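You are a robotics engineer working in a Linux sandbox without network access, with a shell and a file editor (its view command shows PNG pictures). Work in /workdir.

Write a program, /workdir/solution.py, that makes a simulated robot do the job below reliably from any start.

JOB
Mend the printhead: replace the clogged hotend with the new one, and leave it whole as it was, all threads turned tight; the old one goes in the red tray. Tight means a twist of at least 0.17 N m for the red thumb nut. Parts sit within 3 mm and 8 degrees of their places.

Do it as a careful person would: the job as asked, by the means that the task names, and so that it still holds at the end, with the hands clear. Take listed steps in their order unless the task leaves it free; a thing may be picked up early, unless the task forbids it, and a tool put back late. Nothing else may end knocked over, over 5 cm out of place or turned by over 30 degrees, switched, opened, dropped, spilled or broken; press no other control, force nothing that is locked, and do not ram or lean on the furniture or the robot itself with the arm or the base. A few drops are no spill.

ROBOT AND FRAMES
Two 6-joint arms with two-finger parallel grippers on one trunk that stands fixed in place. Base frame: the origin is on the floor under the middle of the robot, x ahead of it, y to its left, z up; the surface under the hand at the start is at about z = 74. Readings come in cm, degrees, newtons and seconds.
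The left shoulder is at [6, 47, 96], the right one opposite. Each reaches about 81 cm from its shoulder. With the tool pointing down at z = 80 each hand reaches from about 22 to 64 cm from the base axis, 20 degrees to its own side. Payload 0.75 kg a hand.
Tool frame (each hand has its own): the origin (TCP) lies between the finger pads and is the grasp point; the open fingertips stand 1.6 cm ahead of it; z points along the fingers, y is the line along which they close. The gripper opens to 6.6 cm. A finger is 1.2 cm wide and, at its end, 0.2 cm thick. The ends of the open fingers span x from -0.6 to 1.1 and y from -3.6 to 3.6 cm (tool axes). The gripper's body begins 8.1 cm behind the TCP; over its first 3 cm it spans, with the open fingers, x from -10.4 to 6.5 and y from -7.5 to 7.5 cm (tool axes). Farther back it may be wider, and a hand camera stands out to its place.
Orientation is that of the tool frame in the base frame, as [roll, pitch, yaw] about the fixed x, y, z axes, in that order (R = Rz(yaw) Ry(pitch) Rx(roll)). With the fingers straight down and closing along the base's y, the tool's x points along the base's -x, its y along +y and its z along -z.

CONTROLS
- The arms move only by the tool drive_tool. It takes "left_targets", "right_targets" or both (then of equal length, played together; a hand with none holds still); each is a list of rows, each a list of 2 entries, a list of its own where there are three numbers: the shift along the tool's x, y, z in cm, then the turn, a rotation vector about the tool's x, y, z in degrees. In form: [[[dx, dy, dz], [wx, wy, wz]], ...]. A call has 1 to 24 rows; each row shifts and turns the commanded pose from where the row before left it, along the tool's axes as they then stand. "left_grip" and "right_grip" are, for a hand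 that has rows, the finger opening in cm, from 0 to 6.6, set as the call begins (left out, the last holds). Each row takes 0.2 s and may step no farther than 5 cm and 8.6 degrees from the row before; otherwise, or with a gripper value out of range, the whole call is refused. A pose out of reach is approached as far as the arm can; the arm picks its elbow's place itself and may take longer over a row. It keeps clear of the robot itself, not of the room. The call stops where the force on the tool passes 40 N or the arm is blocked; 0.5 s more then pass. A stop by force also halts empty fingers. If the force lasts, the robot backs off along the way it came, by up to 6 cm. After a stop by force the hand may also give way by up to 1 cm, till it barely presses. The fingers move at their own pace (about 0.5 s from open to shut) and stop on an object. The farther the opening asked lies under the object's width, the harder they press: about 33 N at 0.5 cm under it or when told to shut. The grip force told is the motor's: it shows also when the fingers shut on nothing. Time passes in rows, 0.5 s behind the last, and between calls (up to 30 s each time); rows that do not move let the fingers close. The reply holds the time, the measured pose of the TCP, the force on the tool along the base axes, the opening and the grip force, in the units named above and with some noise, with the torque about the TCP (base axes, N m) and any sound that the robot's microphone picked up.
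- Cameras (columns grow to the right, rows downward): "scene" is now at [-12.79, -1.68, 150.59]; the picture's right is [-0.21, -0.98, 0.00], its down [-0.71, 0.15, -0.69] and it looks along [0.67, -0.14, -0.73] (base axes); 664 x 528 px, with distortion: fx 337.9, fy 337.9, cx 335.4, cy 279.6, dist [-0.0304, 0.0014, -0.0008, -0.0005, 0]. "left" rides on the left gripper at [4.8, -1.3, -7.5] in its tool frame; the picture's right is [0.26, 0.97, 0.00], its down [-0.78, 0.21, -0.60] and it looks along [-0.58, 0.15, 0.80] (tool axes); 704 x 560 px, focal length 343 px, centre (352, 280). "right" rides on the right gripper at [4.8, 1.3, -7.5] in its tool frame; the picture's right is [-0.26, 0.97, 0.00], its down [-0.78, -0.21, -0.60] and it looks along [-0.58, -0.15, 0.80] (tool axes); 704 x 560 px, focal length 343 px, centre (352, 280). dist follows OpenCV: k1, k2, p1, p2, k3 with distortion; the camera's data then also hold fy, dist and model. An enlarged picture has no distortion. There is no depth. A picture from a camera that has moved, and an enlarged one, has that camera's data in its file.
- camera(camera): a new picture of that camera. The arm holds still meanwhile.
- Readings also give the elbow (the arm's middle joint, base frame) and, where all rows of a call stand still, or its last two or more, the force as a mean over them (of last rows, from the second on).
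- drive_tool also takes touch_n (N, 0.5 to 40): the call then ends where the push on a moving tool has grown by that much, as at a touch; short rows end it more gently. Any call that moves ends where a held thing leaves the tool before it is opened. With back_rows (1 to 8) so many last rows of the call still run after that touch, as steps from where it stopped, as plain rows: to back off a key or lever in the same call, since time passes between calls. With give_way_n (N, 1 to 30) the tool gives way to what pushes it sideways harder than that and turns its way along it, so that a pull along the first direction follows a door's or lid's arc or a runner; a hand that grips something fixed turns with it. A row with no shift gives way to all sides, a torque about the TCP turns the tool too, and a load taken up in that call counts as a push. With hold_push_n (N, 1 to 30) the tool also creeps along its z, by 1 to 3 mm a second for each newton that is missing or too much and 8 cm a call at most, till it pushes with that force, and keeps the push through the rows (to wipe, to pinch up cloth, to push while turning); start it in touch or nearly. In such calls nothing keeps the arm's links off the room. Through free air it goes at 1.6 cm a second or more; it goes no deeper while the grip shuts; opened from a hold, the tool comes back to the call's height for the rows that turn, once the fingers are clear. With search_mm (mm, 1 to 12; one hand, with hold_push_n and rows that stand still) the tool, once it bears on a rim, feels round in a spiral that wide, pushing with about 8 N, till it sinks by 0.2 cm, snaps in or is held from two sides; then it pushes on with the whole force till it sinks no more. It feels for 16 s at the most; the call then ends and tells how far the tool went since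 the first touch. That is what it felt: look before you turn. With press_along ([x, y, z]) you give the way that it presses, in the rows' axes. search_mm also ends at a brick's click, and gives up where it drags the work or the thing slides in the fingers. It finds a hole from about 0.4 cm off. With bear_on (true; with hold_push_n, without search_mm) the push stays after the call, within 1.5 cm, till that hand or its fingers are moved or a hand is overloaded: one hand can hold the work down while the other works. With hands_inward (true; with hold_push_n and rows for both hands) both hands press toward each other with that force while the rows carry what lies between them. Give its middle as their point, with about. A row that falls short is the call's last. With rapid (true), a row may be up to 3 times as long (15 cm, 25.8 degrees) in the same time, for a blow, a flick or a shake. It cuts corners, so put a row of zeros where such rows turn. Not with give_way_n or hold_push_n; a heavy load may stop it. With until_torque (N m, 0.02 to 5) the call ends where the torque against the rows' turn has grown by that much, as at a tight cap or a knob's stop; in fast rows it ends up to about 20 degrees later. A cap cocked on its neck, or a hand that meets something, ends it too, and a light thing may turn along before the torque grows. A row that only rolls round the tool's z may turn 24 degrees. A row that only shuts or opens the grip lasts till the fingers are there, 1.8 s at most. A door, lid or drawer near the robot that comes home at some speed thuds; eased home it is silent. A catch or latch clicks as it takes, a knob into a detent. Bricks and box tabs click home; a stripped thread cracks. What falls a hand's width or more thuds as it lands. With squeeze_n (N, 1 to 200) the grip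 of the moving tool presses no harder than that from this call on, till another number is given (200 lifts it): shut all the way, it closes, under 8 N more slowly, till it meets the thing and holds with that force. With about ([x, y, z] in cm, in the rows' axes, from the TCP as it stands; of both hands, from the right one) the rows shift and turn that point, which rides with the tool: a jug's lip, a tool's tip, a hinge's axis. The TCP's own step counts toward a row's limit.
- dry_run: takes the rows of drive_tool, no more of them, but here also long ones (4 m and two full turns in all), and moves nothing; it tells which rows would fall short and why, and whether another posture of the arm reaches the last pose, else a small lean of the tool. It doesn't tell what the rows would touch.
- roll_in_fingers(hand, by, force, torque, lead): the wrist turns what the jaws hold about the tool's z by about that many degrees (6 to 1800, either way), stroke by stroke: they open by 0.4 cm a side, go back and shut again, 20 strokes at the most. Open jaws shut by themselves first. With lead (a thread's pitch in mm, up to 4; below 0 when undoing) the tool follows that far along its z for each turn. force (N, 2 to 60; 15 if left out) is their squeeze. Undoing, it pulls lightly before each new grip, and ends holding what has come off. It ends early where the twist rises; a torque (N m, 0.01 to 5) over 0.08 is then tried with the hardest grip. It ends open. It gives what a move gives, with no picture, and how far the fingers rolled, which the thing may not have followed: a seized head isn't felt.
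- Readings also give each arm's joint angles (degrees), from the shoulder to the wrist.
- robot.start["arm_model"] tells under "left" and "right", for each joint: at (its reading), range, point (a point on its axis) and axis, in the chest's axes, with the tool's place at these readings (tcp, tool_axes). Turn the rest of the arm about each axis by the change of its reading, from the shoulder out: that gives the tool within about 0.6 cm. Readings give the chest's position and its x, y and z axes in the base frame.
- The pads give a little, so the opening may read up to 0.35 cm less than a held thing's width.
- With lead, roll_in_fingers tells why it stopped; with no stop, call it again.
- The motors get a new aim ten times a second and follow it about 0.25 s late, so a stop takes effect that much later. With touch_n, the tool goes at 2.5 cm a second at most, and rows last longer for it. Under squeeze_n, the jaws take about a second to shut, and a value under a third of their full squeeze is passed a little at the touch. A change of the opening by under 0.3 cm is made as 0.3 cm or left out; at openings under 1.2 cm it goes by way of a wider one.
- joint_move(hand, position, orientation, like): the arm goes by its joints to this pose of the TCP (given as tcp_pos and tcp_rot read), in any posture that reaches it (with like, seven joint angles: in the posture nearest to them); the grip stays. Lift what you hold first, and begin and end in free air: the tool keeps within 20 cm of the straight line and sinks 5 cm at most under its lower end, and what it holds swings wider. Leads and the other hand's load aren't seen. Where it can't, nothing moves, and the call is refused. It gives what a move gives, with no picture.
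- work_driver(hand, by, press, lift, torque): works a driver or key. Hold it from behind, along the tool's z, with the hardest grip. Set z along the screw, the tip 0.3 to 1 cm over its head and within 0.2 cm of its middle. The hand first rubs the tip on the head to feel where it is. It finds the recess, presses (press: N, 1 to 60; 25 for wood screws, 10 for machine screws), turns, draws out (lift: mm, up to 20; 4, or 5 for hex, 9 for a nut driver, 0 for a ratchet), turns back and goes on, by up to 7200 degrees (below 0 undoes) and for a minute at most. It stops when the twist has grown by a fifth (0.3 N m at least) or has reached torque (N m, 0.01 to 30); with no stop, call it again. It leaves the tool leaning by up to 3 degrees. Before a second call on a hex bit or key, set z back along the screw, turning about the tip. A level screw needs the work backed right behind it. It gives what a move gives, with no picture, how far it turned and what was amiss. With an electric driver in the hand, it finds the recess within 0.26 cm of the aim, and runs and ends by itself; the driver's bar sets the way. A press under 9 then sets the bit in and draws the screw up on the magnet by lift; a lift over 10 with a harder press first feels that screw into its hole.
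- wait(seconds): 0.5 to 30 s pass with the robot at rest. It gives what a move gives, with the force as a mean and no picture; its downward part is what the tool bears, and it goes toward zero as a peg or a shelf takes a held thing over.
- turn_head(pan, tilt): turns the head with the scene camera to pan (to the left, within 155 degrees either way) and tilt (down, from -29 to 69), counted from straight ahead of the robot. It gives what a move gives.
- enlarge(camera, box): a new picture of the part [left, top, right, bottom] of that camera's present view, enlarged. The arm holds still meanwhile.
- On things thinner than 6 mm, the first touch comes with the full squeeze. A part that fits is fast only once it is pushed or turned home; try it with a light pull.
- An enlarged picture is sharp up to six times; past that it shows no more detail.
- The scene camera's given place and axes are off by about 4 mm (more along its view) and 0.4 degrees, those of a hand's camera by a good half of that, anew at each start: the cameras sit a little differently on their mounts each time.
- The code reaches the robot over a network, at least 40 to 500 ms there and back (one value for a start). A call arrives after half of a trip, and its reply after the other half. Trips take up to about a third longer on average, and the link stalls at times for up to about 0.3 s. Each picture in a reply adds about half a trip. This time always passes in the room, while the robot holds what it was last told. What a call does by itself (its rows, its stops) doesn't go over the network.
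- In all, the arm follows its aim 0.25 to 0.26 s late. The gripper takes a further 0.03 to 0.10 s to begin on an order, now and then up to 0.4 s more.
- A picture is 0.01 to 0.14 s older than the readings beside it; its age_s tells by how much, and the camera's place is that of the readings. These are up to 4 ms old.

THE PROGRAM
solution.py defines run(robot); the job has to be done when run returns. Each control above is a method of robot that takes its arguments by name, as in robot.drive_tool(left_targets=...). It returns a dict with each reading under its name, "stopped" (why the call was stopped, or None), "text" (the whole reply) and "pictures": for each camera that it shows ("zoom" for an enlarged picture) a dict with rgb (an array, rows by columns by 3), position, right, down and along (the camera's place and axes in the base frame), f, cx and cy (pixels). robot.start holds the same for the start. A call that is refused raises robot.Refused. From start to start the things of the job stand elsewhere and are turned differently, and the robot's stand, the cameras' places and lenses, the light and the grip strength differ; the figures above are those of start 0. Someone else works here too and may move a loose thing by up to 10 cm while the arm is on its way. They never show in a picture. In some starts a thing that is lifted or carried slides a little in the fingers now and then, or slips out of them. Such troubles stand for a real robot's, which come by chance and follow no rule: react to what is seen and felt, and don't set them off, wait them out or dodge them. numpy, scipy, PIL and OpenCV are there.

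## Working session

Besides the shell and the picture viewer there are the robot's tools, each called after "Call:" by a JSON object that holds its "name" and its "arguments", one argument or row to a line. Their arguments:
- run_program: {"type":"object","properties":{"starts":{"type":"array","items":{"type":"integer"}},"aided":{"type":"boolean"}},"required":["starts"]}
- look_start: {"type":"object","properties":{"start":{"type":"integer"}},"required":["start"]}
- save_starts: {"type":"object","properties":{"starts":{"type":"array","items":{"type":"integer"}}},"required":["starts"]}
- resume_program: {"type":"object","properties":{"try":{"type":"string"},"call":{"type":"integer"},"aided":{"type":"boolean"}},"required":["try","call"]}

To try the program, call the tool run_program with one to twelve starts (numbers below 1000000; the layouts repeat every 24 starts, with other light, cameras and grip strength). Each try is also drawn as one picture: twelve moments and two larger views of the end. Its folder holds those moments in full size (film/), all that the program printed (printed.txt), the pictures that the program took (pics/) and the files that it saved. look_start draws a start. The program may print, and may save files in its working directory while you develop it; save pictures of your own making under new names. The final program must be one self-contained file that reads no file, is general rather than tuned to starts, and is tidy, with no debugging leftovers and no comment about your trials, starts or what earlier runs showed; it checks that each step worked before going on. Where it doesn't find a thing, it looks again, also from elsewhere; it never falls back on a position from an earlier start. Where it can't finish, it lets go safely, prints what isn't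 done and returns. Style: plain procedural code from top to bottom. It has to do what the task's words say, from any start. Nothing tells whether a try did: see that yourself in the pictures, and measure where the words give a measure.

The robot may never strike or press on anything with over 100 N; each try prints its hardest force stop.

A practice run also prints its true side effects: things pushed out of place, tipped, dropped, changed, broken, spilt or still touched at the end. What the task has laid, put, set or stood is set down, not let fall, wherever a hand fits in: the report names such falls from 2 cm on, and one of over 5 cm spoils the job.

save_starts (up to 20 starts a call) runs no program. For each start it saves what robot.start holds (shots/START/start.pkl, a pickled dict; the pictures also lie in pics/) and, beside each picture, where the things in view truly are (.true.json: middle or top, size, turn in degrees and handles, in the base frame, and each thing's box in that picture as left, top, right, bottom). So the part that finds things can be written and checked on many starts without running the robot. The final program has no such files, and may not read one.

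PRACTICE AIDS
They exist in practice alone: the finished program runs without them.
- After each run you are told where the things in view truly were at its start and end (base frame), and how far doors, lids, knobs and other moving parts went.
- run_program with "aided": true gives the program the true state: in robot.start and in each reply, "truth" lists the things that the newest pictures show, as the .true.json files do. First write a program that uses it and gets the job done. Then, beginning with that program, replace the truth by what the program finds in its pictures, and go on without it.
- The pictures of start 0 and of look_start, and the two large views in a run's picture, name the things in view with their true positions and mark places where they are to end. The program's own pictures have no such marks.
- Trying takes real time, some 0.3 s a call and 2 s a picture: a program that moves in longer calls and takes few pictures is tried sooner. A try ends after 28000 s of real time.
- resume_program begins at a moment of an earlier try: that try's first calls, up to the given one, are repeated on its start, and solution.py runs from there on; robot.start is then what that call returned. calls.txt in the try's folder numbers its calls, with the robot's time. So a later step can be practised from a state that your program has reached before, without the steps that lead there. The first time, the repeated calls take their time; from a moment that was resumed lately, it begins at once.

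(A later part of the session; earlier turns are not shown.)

```bash
cd /workdir && cat src/d_arm.py src/e_move.py src/j_job.py src/z_debug.py
```

```text
# ---------------------------------------------------------------- the arms' geometry

SIDE = {"left": 1, "right": -1}
SHOULDER = {hand: np.array([6.0, 47.0 * side, 96.0]) for hand, side in SIDE.items()}
ELBOW_OFFSET, UPPER_ARM, FOREARM, HAND = 5.955, 30.0, 30.0, 19.97
MOUNT = {"left": shift(4.83, -1.255, -7.5) @ turn(-31.17, -23.98, 72.45),
         "right": shift(4.83, 1.255, -7.5) @ turn(-25.70, -33.36, 100.81)}


def forward(hand, q):
    s = -SIDE[hand]
    return (shift(*SHOULDER[hand]) @ turn(z=s * q[0]) @ turn(y=q[1]) @ shift(ELBOW_OFFSET, 0, UPPER_ARM) @ turn(y=q[2])
            @ shift(z=FOREARM) @ turn(z=s * q[3]) @ turn(y=q[4]) @ turn(z=s * q[5]) @ shift(z=HAND))


def joints_for(hand, T):
    """The six joint angles for a tool pose, or a stack of them, with the arm stretched where it is out of reach."""
    s = -SIDE[hand]
    wrist = T[..., :3, 3] - HAND * T[..., :3, 2] - SHOULDER[hand]
    upper, skew = np.hypot(ELBOW_OFFSET, UPPER_ARM), np.degrees(np.arctan2(ELBOW_OFFSET, UPPER_ARM))
    bend = np.arccos(np.clip(((wrist ** 2).sum(-1) - upper ** 2 - FOREARM ** 2) / (2 * upper * FOREARM), -1, 1))
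    shoulder = np.degrees(np.arctan2(np.hypot(wrist[..., 0], wrist[..., 1]), wrist[..., 2])
                          - np.arctan2(FOREARM * np.sin(bend), upper + FOREARM * np.cos(bend))) - skew
    waist, elbow = heading(wrist), np.degrees(bend) + skew
    forearm = Rotation.from_euler("ZY", np.stack([waist, shoulder + elbow], -1), degrees=True)
    roll, pitch, spin = (forearm.inv() * Rotation.from_matrix(T[..., :3, :3])).as_euler("ZYZ", degrees=True).T
    return np.stack([s * waist, shoulder, elbow, s * roll, pitch, s * spin], -1)


# ---------------------------------------------------------------- moving

PLAY = np.array([0.06, 0.75, 0.2, 0.1, 0.15, 0.2])
LEAST_STEP = np.array([0.03, 0.08, 0.08, 0.08, 0.08, 0.2])
HEAD_DOUBT = np.square([1.5, 1.5, 6])
world = {}
things = {}


def begin(robot):
    """The guess holds both arms' joint offsets and then the printhead's x, y and yaw; the doubt is its covariance."""
    world.update(robot=robot, guess=np.zeros(15), dragged=np.eye(4), blocked=[], head_camera_error=np.eye(4),
                 doubt=np.diag(np.r_[np.square([1.5, 1.5, 1.5, 3, 3, 3] * 2), HEAD_DOUBT]))
    for hand in SIDE:
        world[hand] = {"mount": MOUNT[hand], "lens": robot.start["pictures"][hand], "width": 0.0,
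                       "aim": joints_for(hand, tool_reading(robot.start, hand)), "sag": np.zeros(6), "play": PLAY.copy(),
                       "spread": np.array([np.diag([1.0, (0.05 + 0.4 * play) ** 2]) for play in PLAY])}
    take_readings(robot.start)
    for name in KINDS:
        things[name] = {"on": "printhead", "pose": HOMES.get(name, np.eye(4)), "lost": False, "rough": False}
    for name in ("tray", "new hotend"):
        things[name]["on"] = "table"
    for name in ("printhead", "tray", "new hotend"):
        things[name].update(pose=np.eye(4), lost=True)


def tool_reading(reply, hand):
    T = shift(*reply[hand + "_tcp_pos"])
    by_joints = forward(hand, np.delete(reply[hand + "_joint angles"], 2))
    told = Rotation.from_euler("xyz", reply[hand + "_tcp_rot"], degrees=True).as_matrix()
    T[:3, :3] = Rotation.from_matrix([told, by_joints[:3, :3]]).mean().as_matrix()
    return T


def take_readings(reply):
    for hand in SIDE:
        world[hand].update(read=joints_for(hand, tool_reading(reply, hand)), gap=reply[hand + "_finger_gap"],
                           twist=reply[hand + "_torque"][2])
    return reply


def offsets(hand, guess=None):
    guess = world["guess"] if guess is None else guess
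    return guess[:6] if hand == "left" else guess[6:12]


def tool(hand):
    """Where the tool truly is."""
    return forward(hand, world[hand]["read"] + offsets(hand))


def head_pose(guess=None):
    x, y, yaw = (world["guess"] if guess is None else guess)[12:]
    return shift(x, y, TABLE_Z) @ turn(z=yaw)


def frame_of(holder):
    return np.eye(4) if holder == "table" else head_pose() if holder == "printhead" else tool(holder)


def place_of(name):
    return frame_of(things[name]["on"]) @ things[name]["pose"]


def level(T):
    """The pose that a hotend at pose T would have if it were not rolled about its axis."""
    return T @ turn(y=np.degrees(np.arctan2(T[2, 0], T[2, 2])))


def note(name, T, on):
    """Remember where a part is, and whether the table, the printhead or a hand carries it."""
    if on not in SIDE and name in NUTS:
        T = shift(*T[:3, 3]) @ (turn() if tilt(T) < 10 else turn(z=heading(T[:3, 2]) + 90) @ turn(x=tilt(T)))
    if on not in SIDE and KINDS[name] is HOTEND and T[2, 2] < 0:
        T = T @ turn(y=180)
    if name == "tray":
        T = shift(*T[:2, 3], TABLE_Z) @ turn(z=heading(T[:3, 0]))
    things[name].update(on=on, pose=inv(frame_of(on)) @ T, lost=False)


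def held_by(hand):
    return next((name for name in things if things[name]["on"] == hand), None)


def lose(name):
    if name != "printhead":
        note(name, place_of(name), "table")
    things[name]["lost"] = True


def send(hand, aims, wait=False, **options):
    """Drive the motors' aim through a list of joint angles, if asked to after the fingers have moved."""
    arm = world[hand]
    steps = [arm["aim"]] * (1 + wait)
    for q in aims:
        step = gap_between(forward(hand, steps[-1]), forward(hand, q))
        pieces = 1 if (q[:5] == steps[-1][:5]).all() else int(max(norm(step[:3]) / 4.6, norm(step[3:]) / 8.2)) + 1
        steps += list(np.linspace(steps[-1], q, pieces + 1)[1:])
    rows = [gap_between(forward(hand, p), forward(hand, q)).reshape(2, 3).tolist() for p, q in zip(steps, steps[1:])]
    if "grip" in options:
        options[hand + "_grip"] = float(options.pop("grip"))
    for first in range(0, len(rows), 24):
        reply = take_readings(world["robot"].drive_tool(**{hand + "_targets": rows[first:first + 24]}, **options))
        debug_reply(hand, reply, len(rows), options)  # dbg
        stopped = reply["stopped"] or ("out of reach" if "out of reach" in reply["text"] else None)
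        if stopped:
            arm["aim"] = arm["read"] - (0 if "measured" in reply["text"] else arm["sag"])
            arm["spread"][:, 0, 0] += 0.3
            break
        arm["aim"] = steps[min(first + 24, len(rows))]
    name = held_by(hand)
    if name and arm["gap"] < max(arm["width"] - 0.7, 0.25):
        lose(name)
        raise Mishap(f"the {name} slipped out of the fingers")
    if stopped and "until_torque" not in options:
        world["blocked"].append(tool(hand))
        raise Mishap(f"the {hand} arm was stopped: {stopped}")


def ease_off(hand):
    send(hand, [world[hand]["read"] - world[hand]["sag"]])


def line(hand, target, speed):
    """Joint angles (as they read) along the straight way to a pose."""
    start = tool(hand)
    q0, q1 = world[hand]["read"] + offsets(hand), joints_for(hand, target)
    n = int(np.ceil(max(norm(target[:3, 3] - start[:3, 3]) / speed, np.abs(q1 - q0).max() / 7.0, 1e-3)))
    while True:
        poses = [start] + [moved_to(forward(hand, q0 + (q1 - q0) * t), start[:3, 3] * (1 - t) + target[:3, 3] * t)
                           for t in np.arange(1, n + 1) / n]
        if max(norm(gap_between(A, B)[3:]) for A, B in zip(poses, poses[1:])) < 7.5:
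            return joints_for(hand, np.array(poses[1:])) - offsets(hand)
        n += 1


def learn_from_miss(arm, way, miss, distance):
    """Kalman update of each moved joint's sag and play from how far it missed its goal."""
    arm["spread"][:, 0, 0] += np.square((0.1 + 0.05 * distance) * (0.15 + 0.5 * PLAY))
    arm["spread"][:, 1, 1] += np.square(0.03 * PLAY)
    for j in np.flatnonzero(way):
        slope, spread = np.array([1, -way[j]]), arm["spread"][j]
        gain = spread @ slope / (slope @ spread @ slope + (0.03 + 0.15 * PLAY[j]) ** 2)
        arm["sag"][j] = np.clip(arm["sag"][j] + gain[0] * miss[j], -3, 3)
        arm["play"][j] = np.clip(arm["play"][j] + gain[1] * miss[j], 0, 0.3 + 2 * PLAY[j])
        spread -= np.outer(gain, slope @ spread)


def move(hand, target, speed=3.0, free=True, **options):
    """Go straight to a pose, leading each joint by its play.  A move through free air must get there."""
    arm = world[hand]
    before, distance = arm["read"].copy(), norm(gap_between(tool(hand), target) * [1, 1, 1, 0.2, 0.2, 0.1])
    path = line(hand, target, speed)
    aims, aim, last, way = [], arm["aim"], before, np.zeros(6)
    for q in path:
        go = np.abs(q - last) > LEAST_STEP
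        way = np.where(go, np.sign(q - last), way)
        lead = way * arm["play"] - arm["sag"]
        if not aims and len(path) > 1:
            aims.append(np.where(go, before + lead, aim))
        aim, last = np.where(way != 0, q + lead, aim), np.where(go, q, last)
        aims.append(aim)
    send(hand, aims, **options)
    debug_move(hand, target, way, arm["read"] - path[-1], distance, free)  # dbg
    if free and norm((target - tool(hand))[:3, 3]) > 1.3 + 0.12 * distance:
        world["blocked"].append(tool(hand))
        ease_off(hand)
        arm["aim"] = arm["read"] - arm["sag"]
        raise Mishap(f"the {hand} hand met something")
    if free:
        learn_from_miss(arm, way, arm["read"] - path[-1], distance)


def off_by(hand, target):
    """How far the tool is from a pose: a miss along the fingers and a turn count for less than one across them."""
    step = gap_between(tool(hand), target)
    return max(norm(step[:2]), abs(step[2]) * 0.4, norm(step[3:]) * 0.07)


def settle(hand, target, within=0.07, tries=7, **options):
    """Move until the tool rests at a pose."""
    for n in range(tries):
        if off_by(hand, target) < within * (1 + n / tries):
            break
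        move(hand, target, **options)


def grip(hand, opening, **options):
    send(hand, [], wait=True, grip=opening, **options)


def spin_to(hand, angle, **options):
    """Roll the tool round its own axis till the wrist reads that angle."""
    aim, by = world[hand]["aim"], angle - world[hand]["read"][5]
    n = int(abs(by) / 23.5) + 1
    send(hand, [aim + np.eye(6)[5] * by * k / n for k in range(1, n + 1)], "grip" in options, **options)


def with_spin(hand, T, angle):
    return forward(hand, np.r_[joints_for(hand, T)[:5], angle + offsets(hand)[5]])


def leaned_in(hand, T, pivot=None):
    """A pose, leaned toward the shoulder as far as is needed to reach it."""
    pivot = T[:3, 3] if pivot is None else pivot
    way = pivot - SHOULDER[hand]
    for angle in range(0, 46, 2):
        leaned = shift(*pivot) @ turn(*np.array([way[1], -way[0]]) * angle / norm(way[:2])) @ shift(*-pivot) @ T
        if (joints_for(hand, leaned) - offsets(hand))[2] > 33:
            break
    return leaned


def standing(*but):
    """The things whose place is known and that no hand holds."""
    return [name for name in things if not things[name]["lost"] and things[name]["on"] not in SIDE and name not in but
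            and not (things[name]["on"] == "printhead" and things["printhead"]["lost"])]


def body_of(name):
    return apply(place_of(name), points_of(KINDS[name]["model"]))


def travel(hand, target):
    """Go to a pose up, across and down, high enough to clear what stands on the way; empty fingers open wide."""
    start, fingers = tool(hand), {} if held_by(hand) else {"grip": 6.6}
    if norm((target - start)[:2, 3]) > 1 or norm(gap_between(start, target)[3:]) > 10:
        way = np.linspace(start[:2, 3], target[:2, 3], 30)
        tops = [body[:, 2].max() for body in map(body_of, standing())
                if np.linalg.norm(body[::3, None, :2] - way, axis=2).min() < 7.5]
        hanging = max(2.0, start[2, 3] - body_of(held_by(hand))[:, 2].min()) if held_by(hand) else 2.0
        clear = max(tops + [TABLE_Z + 3.5]) + hanging + 1.5
        if start[2, 3] < clear - 0.5:
            move(hand, leaned_in(hand, moved_to(start, [*start[:2, 3], clear])), speed=2)
        if target[2, 3] < clear - 0.5:
            move(hand, leaned_in(hand, moved_to(target, [*target[:2, 3], clear])), **fingers)
    move(hand, leaned_in(hand, target), **fingers)


def park(hand):
    """Bring a hand out of the other's way and out of the head camera's view."""
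    target = shift(28, 42 * SIDE[hand], 102) @ STRAIGHT_DOWN
    if norm((target - tool(hand))[:3, 3]) > 6:
        if tool(hand)[2, 3] < TABLE_Z + 14:
            move(hand, leaned_in(hand, moved_to(tool(hand), [*tool(hand)[:2, 3], TABLE_Z + 15])), speed=2)
        move(hand, target, speed=4.5)


def use(hand):
    park("left" if hand == "right" else "right")



# ---------------------------------------------------------------- the job

def get_ready(hand):
    park(hand)
    grip(hand, 6.6)
    calibrate_mount(hand)
    if things["printhead"]["lost"]:
        find("printhead")
    calibrate(hand)


def survey():
    """Match the head camera to the hands, and find the other things and the free room on the table."""
    pic = overview(5, 52)
    place = locate(pic, "printhead", None)
    if place is not None and norm((head_pose() - place)[:2, 3]) < 6:
        error = shift(*(head_pose() - place)[:2, 3])
        log("head camera", error[:2, 3])  # dbg
        pic["pose"], world["head_camera_error"] = error @ pic["pose"], error @ world["head_camera_error"]
    for name in [name for name in ("printhead", "tray", "new hotend") if things[name]["lost"] and not search(pic, name)]:
        find(name)
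    map_table(pic)


def check_tray():
    """Look once more whether the old hotend lies in the tray."""
    lose("tray")
    lose("old hotend")
    scrap("old hotend")


def free_hands():
    """Put down what is held, or leave it where it sits on the printhead, and draw the hands up."""
    for hand in SIDE:
        name = held_by(hand)
        if name and (sits_on_stud(name) if name in NUTS else norm(miss_of(name)[:3]) < 0.4):
            let_go(hand, name, "printhead")
        elif name:
            move(hand, leaned_in(hand, shift(z=2) @ tool(hand)), speed=0.7, free=False)
            goals, costs = table_places(name, KINDS[name]["rests"])
            anyhow, prices = table_places(name, [STRAIGHT_DOWN @ moved_to(things[name]["pose"], 0)])
            set_down(hand, name, np.r_[goals, anyhow], np.r_[costs, prices + 8])
        elif tool(hand)[2, 3] < TABLE_Z + 12:
            ease_off(hand)
            release(hand)


def persist(step, *arguments):
    """Do a step, and after a mishap begin it anew from how things then stand."""
    for attempt in range(8):
        try:
            if attempt:
                free_hands()
                take_stock()
            return step(*arguments)
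        except Mishap as mishap:
            print(f"Trying again: {mishap}.")
            log("MISHAP", mishap, traceback.format_exc())  # dbg
    raise GiveUp("it went wrong too often")


STEPS = [("get the right hand ready", get_ready, "right"), ("get the left hand ready", get_ready, "left"),
         ("find the things", survey),
         ("take off the first nut", unscrew, NUTS[0]), ("take off the second nut", unscrew, NUTS[1]),
         ("take off the cover", lay_aside, "cover"), ("put the old hotend in the tray", scrap, "old hotend"),
         ("fit the new hotend", mount, "new hotend"), ("fit the cover", mount, "cover"),
         ("tighten the first nut", screw_on, NUTS[0]), ("tighten the second nut", screw_on, NUTS[1]),
         ("put the printhead back", put_back), ("check the tray", check_tray)]


def run(robot):
    robot, done = debug_begin(robot)  # dbg
    if not done:  # dbg
        begin(robot)
    try:
        for _, step, *arguments in STEPS[done:]:
            persist(step, *arguments)
            done += 1
            checkpoint("step%d" % done, done)  # dbg
        print("The printhead is mended.")
    except (GiveUp, robot.Refused) as trouble:
        log("GIVEUP", traceback.format_exc())  # dbg
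        print(f"Stopped: {trouble}. Not done: {', '.join(step[0] for step in STEPS[done:])}.")
    try:
        persist(free_hands)
        for hand in SIDE:
            persist(park, hand)
    except (GiveUp, robot.Refused) as trouble:
        print(f"The hands could not be drawn clear: {trouble}.")


import pickle, base64, zlib, time, traceback
np.set_printoptions(precision=2, suppress=True, linewidth=220)
COUNT = [0]
LOG = []
def log(*a):
    if not LOG: LOG.append(open("log.txt", "a"))
    r = world.get("robot")
    print("%4d %6.1f" % (getattr(r, "n", 0), getattr(r, "last", {}).get("time_s", 0)), *[("%.2f" % v if isinstance(v, (float, np.floating)) else v) for v in a], file=LOG[0], flush=True)
def plain_world():
    w = {k: v for k, v in world.items() if k != "robot"}
    for h in SIDE:
        w[h] = dict(w[h], lens={k: (v.shape if k == "rgb" else v) for k, v in w[h]["lens"].items() if k in ("rgb", "f", "cx", "cy")})
    return w
def set_world(w, t):
    world.update(w); things.clear(); things.update(t)
    for h in SIDE:
        if isinstance(world[h]["lens"]["rgb"], tuple): world[h]["lens"]["rgb"] = np.zeros(world[h]["lens"]["rgb"], np.uint8)
def debug_picture(pic):
    COUNT[0] += 1
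    keep = {k: v for k, v in pic.items() if k not in ("smooth", "paint", "pose", "dist", "rgb")}
    keep["png"] = cv2.imencode(".jpg", pic["rgb"], [cv2.IMWRITE_JPEG_QUALITY, 97, cv2.IMWRITE_JPEG_SAMPLING_FACTOR, cv2.IMWRITE_JPEG_SAMPLING_FACTOR_444])[1]
    w = plain_world(); w.pop("clutter", None)
    pickle.dump({"pic": keep, "world": w, "things": things, "truth": world["robot"].last.get("truth")}, open("p%03d.pkl" % COUNT[0], "wb"))
    log("[p%03d]" % COUNT[0])
def debug_reply(hand, r, n, options):
    extra = ' | '.join(l for l in r['text'].split('\n') if l and not l.startswith(('left_', 'right_', 'chest', 'head pan', 'time_s', 'left joints', 'right joints')))
    log(" ", hand[0], n, options or "", "pos", tool(hand)[:3, 3], "spin %.0f" % world[hand]["read"][5], "F", r[hand + "_contact_force"], "Tz", r[hand + "_torque"][2], "gap", r[hand + "_finger_gap"], "%.0fN" % r[hand + "_grip_force"], r["stopped"] or "", extra[:300])
def debug_move(hand, target, way, miss, distance, free):
    a = world[hand]
    log("     off", gap_between(target, tool(hand)), "" if free else "pressing", "play", a["play"], "sag", a["sag"])
    pickle.dump((hand, way, miss, distance, free, a["play"].copy(), a["sag"].copy(), a["read"].copy()), open("moves.pkl", "ab"))
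def debug_measure(pic, name, expected, T, share):
    P = seen_from(pic) @ T
    log("   measure", name, things[name]["on"], share, "innov", gap_between(expected, T), ("home", gap_between(head_pose() @ HOMES[name], P).round(2).tolist()) if name in HOMES and norm(gap_between(head_pose() @ HOMES[name], P)[:3]) < 6 else P[:3, 3])
class Counted:
    def __init__(self, robot, n=0):
        self.robot, self.n, self.start, self.Refused, self.last = robot, n, robot.start, robot.Refused, robot.start
    def __getattr__(self, name):
        def call(**k):
            self.n += 1
            r = getattr(self.robot, name)(**k)
            self.last = dict(self.last, **r)
            return r
        return call
DONE = [0]
def checkpoint(name, done=None):
    if done: DONE[0] = done
    pickle.dump((world["robot"].n, COUNT[0], dict(plain_world(), done=DONE[0]), things), open("ck_%s.pkl" % name.replace(" ", "_"), "wb"))
    log("== checkpoint", name, "cpu %.0f" % time.process_time(), STEPS[done - 1][0] if done else "")
def debug_begin(robot):
    if "SAVED" not in globals(): return Counted(robot), 0
    restore(robot); DONE[0] = world["done"]
    return world["robot"], DONE[0]
def restore(robot):
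    n, COUNT[0], w, t = pickle.loads(zlib.decompress(base64.b64decode(SAVED)))
    set_world(dict(w, robot=Counted(robot, n)), t)
```

```bash
cd /workdir && cat src/g_carry.py src/h_drag.py
```

```text
# ---------------------------------------------------------------- choosing holds and places

GENTLE, HARDEST = 22, 200
GRIPPER_CORNERS = np.r_[gripper_points(3.2)[ConvexHull(gripper_points(3.2)).vertices],
                        corners_of((-10.4, 6.5), (-7.5, 7.5), [-12])]
TRUNK_FRONT, TRUNK_TOP = 20.0, 84.5


def strain(hand, poses, most_lean=58, slack=0):
    """How awkward each of some tool poses is; infinite where the arm cannot work so."""
    lean = 180 - tilt(poses)
    costs = np.where(lean < most_lean + 3 * slack, (lean / 12) ** 2, np.inf)
    able = np.flatnonzero(np.isfinite(costs))
    if len(able):
        poses = poses[able]
        x, z = (poses[:, k, :3] @ GRIPPER_CORNERS.T + poses[:, k, 3:] for k in (0, 2))
        lowest = z.min(1) - TABLE_Z
        _, shoulder, elbow, roll, pitch, spin = (joints_for(hand, poses) - offsets(hand)).T
        fine = ((lowest > -0.12 - 0.1 * slack) & ~((x < TRUNK_FRONT - 0.3 * slack) & (z < TRUNK_TOP)).any(1)
                & (shoulder < 66 + slack) & (elbow > 42 - 2 * slack) & (elbow < 150) & (abs(roll) < 100)
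                & (abs(pitch - 68) < 52 + slack) & (abs(spin) < 168 + 2 * slack))
        costs[able] += np.where(fine, (lowest < 0.1) + np.maximum(52 - elbow, 0) / 10 + (spin / 150) ** 2, np.inf)
        for T in world["blocked"]:
            alike = (poses[:, :3, :3] * T[:3, :3]).sum((1, 2)) > 2.9
            costs[able] += 4 * (alike & (np.linalg.norm(poses[:, :3, 3] - T[:3, 3], axis=1) < 8))
    return costs


def hits(T, width, *but, margin=0.2):
    """Whether the gripper, opened for some width, would meet anything at pose T."""
    points = apply(T, gripper_points(width + 1))
    return any(touches(KINDS[name]["model"], apply(inv(place_of(name)), points), margin) for name in standing(*but))


def table_places(name, rests=(np.eye(4),)):
    """Poses at which a part can be laid on the table, near by or between the arms, and what speaks against each."""
    free, spots = room(name)[::10, ::10], GRID[::10, ::10, :2]
    need = max(KINDS[name]["size"] + 1.6, 4.3)
    reach = np.sort([np.linalg.norm(spots - shoulder[:2], axis=2) for shoulder in SHOULDER.values()], axis=0)
    to_rim = np.minimum(spots - [world["edge"], GRID[0, 0, 1]], GRID[-1, -1, :2] - spots).min(2)
    costs = (np.linalg.norm(spots - place_of(name)[:2, 3], axis=2) / 10 + np.maximum(need + 1 - free, 0) * 1.5
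             + np.maximum(12 - to_rim, 0) * 0.3 + np.maximum(reach[0] - 52, 0) * 0.25
             + np.maximum(KINDS[name]["size"] + 1.5 - world["to_speck"][::10, ::10], 0))
    usable = (free > need - 1) & (reach[0] < 61) & (reach[0] > 28)
    if not usable.any():
        raise GiveUp(f"there is no room for the {name}")
    best = np.union1d(np.argsort(costs[usable])[:70], np.argsort((costs + reach[1] / 2)[usable])[:20])
    lying = np.array([resting(name, turn(z=yaw) @ rest, 0, 0) for rest in rests for yaw in range(0, 360, 30)])
    return np.concatenate([shift(*spot) @ lying for spot in spots[usable][best]]), np.repeat(costs[usable][best], len(lying))


def tray_places(name):
    """Poses at which the old hotend lies well inside the tray."""
    poses = [resting(name, turn(z=yaw) @ turn(y=roll), x, y, 0.4)
             for x in (-2.5, 0, 2.5) for y in (-1.2, 0, 1.2) for yaw in range(0, 360, 15) for roll in (0, 90, 180, 270)]
    poses = np.array([T for T in poses if (np.abs(apply(T, points_of(HOTEND["model"]))[:, :2]) < [5.2, 3.7]).all()])
    return place_of("tray") @ poses, np.linalg.norm(poses[:, :2, 3], axis=1) / 5


def home_places(name):
    """Poses at which a part is in its place on the printhead."""
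    turns = ([turn(z=yaw) for yaw in range(0, 360, 30)] if name in NUTS
             else [turn()] if name == "cover" else [turn(), turn(y=180)])
    return head_pose() @ HOMES[name] @ np.array(turns), np.zeros(len(turns))


def best_hold(name, goals, costs, most_lean=58):
    """The hand and hold that suit a part both where it lies and at one of its goals, or None."""
    here, choices, options = place_of(name), KINDS[name]["holds"], []
    if KINDS[name] is HOTEND:
        choices = choices + hotend_holds(gap_between(level(here), here)[4])
    lowered = shift(z=TABLE_Z - body_of(name)[:, 2].min()) if things[name]["on"] == "table" else np.eye(4)
    for hand in SIDE:
        first = strain(hand, lowered @ here @ np.array([hold["pose"] for hold in choices]))
        for k in np.flatnonzero(np.isfinite(first)):
            total = first[k] + choices[k]["price"] + costs + strain(hand, goals @ choices[k]["pose"], most_lean)
            options += [(total[j], hand, k, j) for j in np.argsort(total)[:8] if total[j] < np.inf]
    for cost, hand, k, j in sorted(options):
        pose, width = choices[k]["pose"], choices[k]["width"]
        if not hits(here @ pose, width, margin=0.12) and not hits(goals[j] @ pose, width, name, margin=0.12):
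            log("hold", name, hand, width, cost, "lean", 180 - tilt(here @ pose), 180 - tilt(goals[j] @ pose), goals[j][:3, 3], "tilt", tilt(here), tilt(goals[j]))  # dbg
            return hand, choices[k]
    return None


def onward_costs(name, stops, goals, costs, most_lean):
    """What it costs to take a part from each of some stops to one of its goals."""
    best = np.full(len(stops), np.inf)
    goals, costs = goals[np.isfinite(costs)], costs[np.isfinite(costs)]
    for hand in SIDE:
        for hold in KINDS[name]["holds"]:
            last = (costs + strain(hand, goals @ hold["pose"], most_lean)).min(initial=np.inf)
            if last < np.inf:
                best = np.minimum(best, last + hold["price"] + strain(hand, stops @ hold["pose"]))
    return best


def plan(name, places, most_lean, visited):
    """The hand and hold for a part, and new spots to lay it down on the way if no hold suits both ends; or None."""
    goals, costs = places(name)
    choice = best_hold(name, goals, costs, most_lean)
    if choice:
        return *choice, None
    stops, prices = table_places(name, KINDS[name]["rests"])
    prices += np.maximum(9 - room(name)[tuple(cells_of(stops[:, :3, 3]).T)], 0) * 0.6
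    for spot in visited:
        prices[np.linalg.norm(stops[:, :2, 3] - spot, axis=1) < 3] += 15
    for hop in range(3):
        goals, costs = stops, prices + onward_costs(name, stops, goals, costs, 58 if hop else most_lean)
        choice = best_hold(name, goals, costs)
        if choice:
            return *choice, (goals, costs)
    return None


def best_goal(hand, name, goals, costs):
    """The goal that suits the way in which a hand holds a part; at the end of the arm's reach it leans a little."""
    way = goals[np.argmin(costs), :2, 3] - SHOULDER[hand][:2]
    for lean in (0, 3, 6):
        leaned = goals.copy()
        leaned[:, :3, :3] = turn(*np.array([way[1], -way[0]]) * lean / norm(way))[:3, :3] @ goals[:, :3, :3]
        tools = leaned @ inv(things[name]["pose"])
        total = costs + np.minimum(strain(hand, tools), strain(hand, tools, slack=3) + 3)
        total += np.abs(joints_for(hand, tools) - world[hand]["read"])[:, 5] / 150
        for j in np.argsort(total)[:min(np.isfinite(total).sum(), 100)]:
            if not hits(tools[j], world[hand]["width"], margin=-0.1):
                return leaned[j]
    raise Mishap(f"the {name} cannot be put in place as it is held")


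# ---------------------------------------------------------------- carrying

def with_printhead(name):
    return ("printhead", name) if things[name]["on"] == "printhead" and name != "printhead" else (name,)


def rise(hand, by, speed=1.0):
    move(hand, leaned_in(hand, shift(z=by) @ tool(hand)), speed=speed)


def check_grip(hand, name):
    if abs(world[hand]["gap"] - world[hand]["width"]) > 0.45:
        raise Mishap(f"the fingers missed the {name}")


def hover(hand, name, hold):
    """Look at a thing from behind a hold; tells whether it lies as was thought."""
    use(hand)
    planned = place_of(name)
    travel(hand, planned @ hold["pose"] @ shift(z=-6))
    see(hand, *with_printhead(name))
    step = gap_between(planned, place_of(name))
    return norm(step[:3]) < 1 and norm(step[3:]) < 7


def take_hold(hand, name, hold):
    """Bring the open fingers round a thing and close them."""
    world[hand]["width"] = hold["width"]
    move(hand, place_of(name) @ hold["pose"] @ shift(z=-3), grip=hold["width"] + 1)
    see(hand, *with_printhead(name))
    settle(hand, place_of(name) @ hold["pose"] @ shift(z=-2.2), within=0.2)
    settle(hand, place_of(name) @ hold["pose"], within=0.08, tries=4, speed=0.7)
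    ease_off(hand)
    grip(hand, 0, squeeze_n=HARDEST if KINDS[name] is HOTEND else GENTLE)
    check_grip(hand, name)


def pick_up(hand, name, hold):
    take_hold(hand, name, hold)
    note(name, place_of(name), hand)
    start = tool(hand)
    move(hand, shift(z=1.0) @ start, speed=0.5, free=False)
    move(hand, shift(z=3.2) @ start, speed=0.7)
    see(hand, name)


def release(hand):
    """Open the fingers and draw them back."""
    grip(hand, min(max(world[hand]["width"] + 1, world[hand]["gap"]), 6.6))
    move(hand, leaned_in(hand, tool(hand) @ shift(z=-3.5)), speed=1.0)


def let_go(hand, name, on):
    note(name, place_of(name), on)
    release(hand)


def set_down(hand, name, goals, costs):
    """Lay a held part on the table or in the tray."""
    goal = best_goal(hand, name, goals, costs)
    travel(hand, shift(z=3.2) @ goal @ inv(things[name]["pose"]))
    held = things[name]["pose"]
    seen = measure(look(hand, body_of(name), 0.9), name)
    if norm(gap_between(held, things[name]["pose"])[3:]) > 8:
        goal = best_goal(hand, name, goals, costs)
        travel(hand, shift(z=3.2) @ goal @ inv(things[name]["pose"]))
    target = goal @ inv(things[name]["pose"])
    move(hand, shift(z=1.4) @ target, speed=1.0, free=seen)
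    for height in (0.3, -0.05, -0.4):
        move(hand, shift(z=height) @ target, speed=0.45, free=False)
        if tool(hand)[2, 3] > target[2, 3] + height + 0.45:
            break
    log("set down at", (tool(hand) - target)[:3, 3])  # dbg
    if seen and tool(hand)[2, 3] > target[2, 3] + 1.2:
        cv2.circle(world["clutter"].view(np.uint8), cells_of(goal[:3, 3])[::-1].tolist(), int(5 / CELL), 1, -1)
        raise Mishap(f"something lies under the {name}")
    let_go(hand, name, "table")
    see(hand, name)


def neighbours(name):
    """The things on the table that stand close to a part, the nearest first."""
    gaps = {other: cdist(body_of(name)[:, :2], body_of(other)[:, :2]).min() for other in standing(name, *on_printhead())}
    return sorted((other for other in gaps if gaps[other] < 4), key=gaps.get)


def fetch(name, places, most_lean=58, may_clear=True):
    """Pick a part up with a hold that suits one of its places, moving aside what is in the way; returns the hand."""
    make_sure_of(name)
    visited = []
    for _ in range(10):
        for other in neighbours(name):
            make_sure_of(other)
        choice = plan(name, places, most_lean, visited)
        loose = [other for other in neighbours(name) if may_clear and "holds" in KINDS[other]]
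        if not choice and not loose:
            lose(name)
            raise Mishap(f"no hand can take the {name} to its place")
        if not choice:
            set_down(fetch(loose[0], table_places, may_clear=False), loose[0], *table_places(loose[0]))
            continue
        hand, hold, stop = choice
        if hover(hand, name, hold):
            visited.append(place_of(name)[:2, 3])
            pick_up(hand, name, hold)
            if stop is None:
                return hand
            set_down(hand, name, *stop)
    raise Mishap(f"the {name} could not be taken the right way")


def miss_of(name):
    """The step from a part's place on the printhead to where it is, without turns that make no difference."""
    step = min((gap_between(goal, place_of(name)) for goal in home_places(name)[0]), key=lambda step: norm(step[3:]))
    off = apply(inv(head_pose() @ HOMES[name]), place_of(name)[:3, 3])
    return np.r_[off, step[3:5], 0 if name in NUTS else step[5]]


def seated(name):
    miss = miss_of(name)
    return name in standing() and norm(miss[:3]) < 0.24 and norm(miss[3:]) < 6.5


def line_up(hand, name, target_for, height):
    """Hold a part at some height over its place, and correct by sight till it is right above it."""
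    for _ in range(3):
        settle(hand, shift(z=height) @ target_for(), speed=1.0)
        see(hand, "printhead", name)
        if off_by(hand, shift(z=height) @ target_for()) < 0.1:
            break


def lower_onto(hand, target):
    """Go down to a pose in short steps that press only lightly where they are held up, and steer toward it meanwhile."""
    lead, held_up = np.zeros(2), 0
    while held_up < 6:
        height = tool(hand)[2, 3] - target[2, 3]
        feel = 0.12 * (held_up > 1) * (-1) ** held_up * head_pose()[:2, 1]
        move(hand, shift(*lead + feel, max(height - 0.5, -0.4)) @ target, speed=0.3, free=False)
        if height < 0.25:
            break
        lead = np.clip(lead + 0.5 * ((target - tool(hand))[:2, 3] + feel), -0.3, 0.3)
        held_up += tool(hand)[2, 3] - target[2, 3] > height - 0.15


def mount(name):
    """Put the new hotend or the cover in its place."""
    make_sure_of("printhead")
    make_sure_of(name)
    if seated(name):
        return
    hand = fetch(name, home_places)

    def target():
        return best_goal(hand, name, *home_places(name)) @ inv(things[name]["pose"])

    travel(hand, shift(z=5.5) @ target())
    see(hand, "printhead", name)
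    checkpoint("over " + name)  # dbg
    for _ in range(4):
        line_up(hand, name, target, 2.0 if name == "cover" else 1.6)
        lower_onto(hand, target())
        see(hand, "printhead", name)
        if norm(miss_of(name)[:3]) < 0.3:
            break
        move(hand, shift(z=2.0) @ tool(hand), speed=0.5, free=False)
    else:
        raise Mishap(f"the {name} does not go into its place")
    let_go(hand, name, "printhead")
    see(hand, "printhead", name)
    if not seated(name):
        raise Mishap(f"the {name} does not sit right")


def lay_aside(name):
    """Take a part off the printhead and stand it on the table."""
    make_sure_of(name)
    if things[name]["on"] != "table":
        set_down(fetch(name, table_places), name, *table_places(name))


def in_tray(points):
    return (np.abs(apply(inv(place_of("tray")), points)) < [6.7, 5.2, 3.4]).all()


def scrap(name):
    """Lay the old hotend in the tray."""
    for thing in ("tray", name):
        if things[thing]["lost"]:
            find(thing)
    if in_tray(body_of(name)):
        return
    make_sure_of("tray")
    make_sure_of(name)
    if in_tray(place_of(name)[:3, 3]) and not best_hold(name, *tray_places(name)):
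        print(f"The {name} lies in the tray but leans on its rim, where the fingers do not get round it.")
        return
    hand = fetch(name, tray_places)
    travel(hand, shift(z=7) @ best_goal(hand, name, *tray_places(name)) @ inv(things[name]["pose"]))
    see(hand, "tray", name)
    set_down(hand, name, *tray_places(name))
    if not in_tray(body_of(name)):
        raise Mishap(f"the {name} is not inside the tray")


# ---------------------------------------------------------------- dragging the printhead

UPRIGHT_REACH = 57.3
FOOTPRINT = np.concatenate([corners_of(np.linspace(-6.5, 6.5, 14), (-5.8, 5.8), [0]),
                            corners_of((-6.5, 6.5), np.linspace(-5.8, 5.8, 12), [0])])


def handles():
    """Holds by which the printhead can be dragged: the cover's body, its fan or, with the cover off, a stud's post."""
    if seated("cover"):
        return [dict(hold, pose=HOMES["cover"] @ hold["pose"]) for hold in COVER["holds"] if hold["width"] > 2]
    return [hold for x, y in STUDS for hold in holds((x, y, 3.8), 1.55, range(0, 360, 30), most_lean=32)]


def drag(goals, costs):
    """Slide the printhead to the best of some poses that it has a clear way to; tells whether there was one."""
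    start, free = head_pose(), room("printhead", *on_printhead())

    def clearance(T):
        cells = cells_of(np.linspace(apply(start, FOOTPRINT), apply(T, FOOTPRINT), 12))
        return free[tuple(np.clip(cells, 0, np.array(free.shape) - 1).T)].min()

    costs = costs + 4 * np.maximum(min(clearance(start), 1.5) - np.array([clearance(T) for T in goals]), 0)
    options = []
    for hand in SIDE:
        for hold in handles():
            first = strain(hand, (start @ hold["pose"])[None], 35, slack=1)[0]
            if first < np.inf and not hits(start @ hold["pose"], hold["width"]):
                total = costs + 0.2 * (first + strain(hand, goals @ hold["pose"], 35, slack=1))
                options.append((total.min(), hand, hold, goals[total.argmin()]))
    cost, hand, hold, goal = min(options, key=lambda option: option[0], default=[np.inf] * 4)
    if cost == np.inf:
        return False
    log("drag", hand, hold["width"], "lean", 180 - tilt(hold["pose"]), "by", (goal - start)[:3, 3], "clear", clearance(start), clearance(goal), cost)  # dbg
    if not hover(hand, "printhead", hold):
        return True
    take_hold(hand, "printhead", hold)
    start = head_pose()
    grasp = inv(start) @ tool(hand)
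    lag = np.zeros(2)
    for _ in range(3):
        move(hand, shift(*lag) @ goal @ grasp, speed=0.5, free=False)
        short = (goal @ grasp - tool(hand))[:2, 3]
        lag = np.clip(lag + 0.8 * short, -2.5, 2.5)
        if norm(short) < 0.6:
            break
    reached = tool(hand) @ inv(grasp)
    world["guess"][12:] = *reached[:2, 3], heading(reached[:3, 0])
    world["dragged"] = world["dragged"] @ inv(start) @ head_pose()
    doubt_head()
    ease_off(hand)
    release(hand)
    see(hand, "printhead")
    return True


def beyond_reach(T):
    """How far the studs of a printhead at pose T lie beyond where a hand can work from straight above."""
    studs = apply(T, [(x, y, 0) for x, y in STUDS])
    return max(norm((stud - SHOULDER[nearest_hand(stud)])[:2]) for stud in studs) - UPRIGHT_REACH


def bring_in_reach():
    make_sure_of("printhead")
    for _ in range(4):
        if beyond_reach(head_pose()) < 0:
            return
        steps = [step for step in corners_of(np.arange(-12, 3), np.arange(-12, 13), [0])
                 if beyond_reach(shift(*step) @ head_pose()) < -1]
        if not steps or not drag(np.array([shift(*step) @ head_pose() for step in steps]), np.linalg.norm(steps, axis=1) / 2):
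            break
    if beyond_reach(head_pose()) > 1:
        raise GiveUp("the printhead cannot be brought within reach")


def put_back():
    """Undo the dragging, as far as a hand reaches."""
    make_sure_of("printhead")
    for _ in range(3):
        step = gap_between(world["dragged"], np.eye(4))
        if norm(step[:3]) > 1.5 or abs(step[5]) > 8:
            parts = np.linspace(1, 0.3, 15)
            drag(np.array([nudge(head_pose(), step * part) for part in parts]), (1 - parts) * norm(step[:3]) * 2)
    if norm(world["dragged"][:3, 3]) > 4:
        raise Mishap("the printhead does not go back to where it stood")
```

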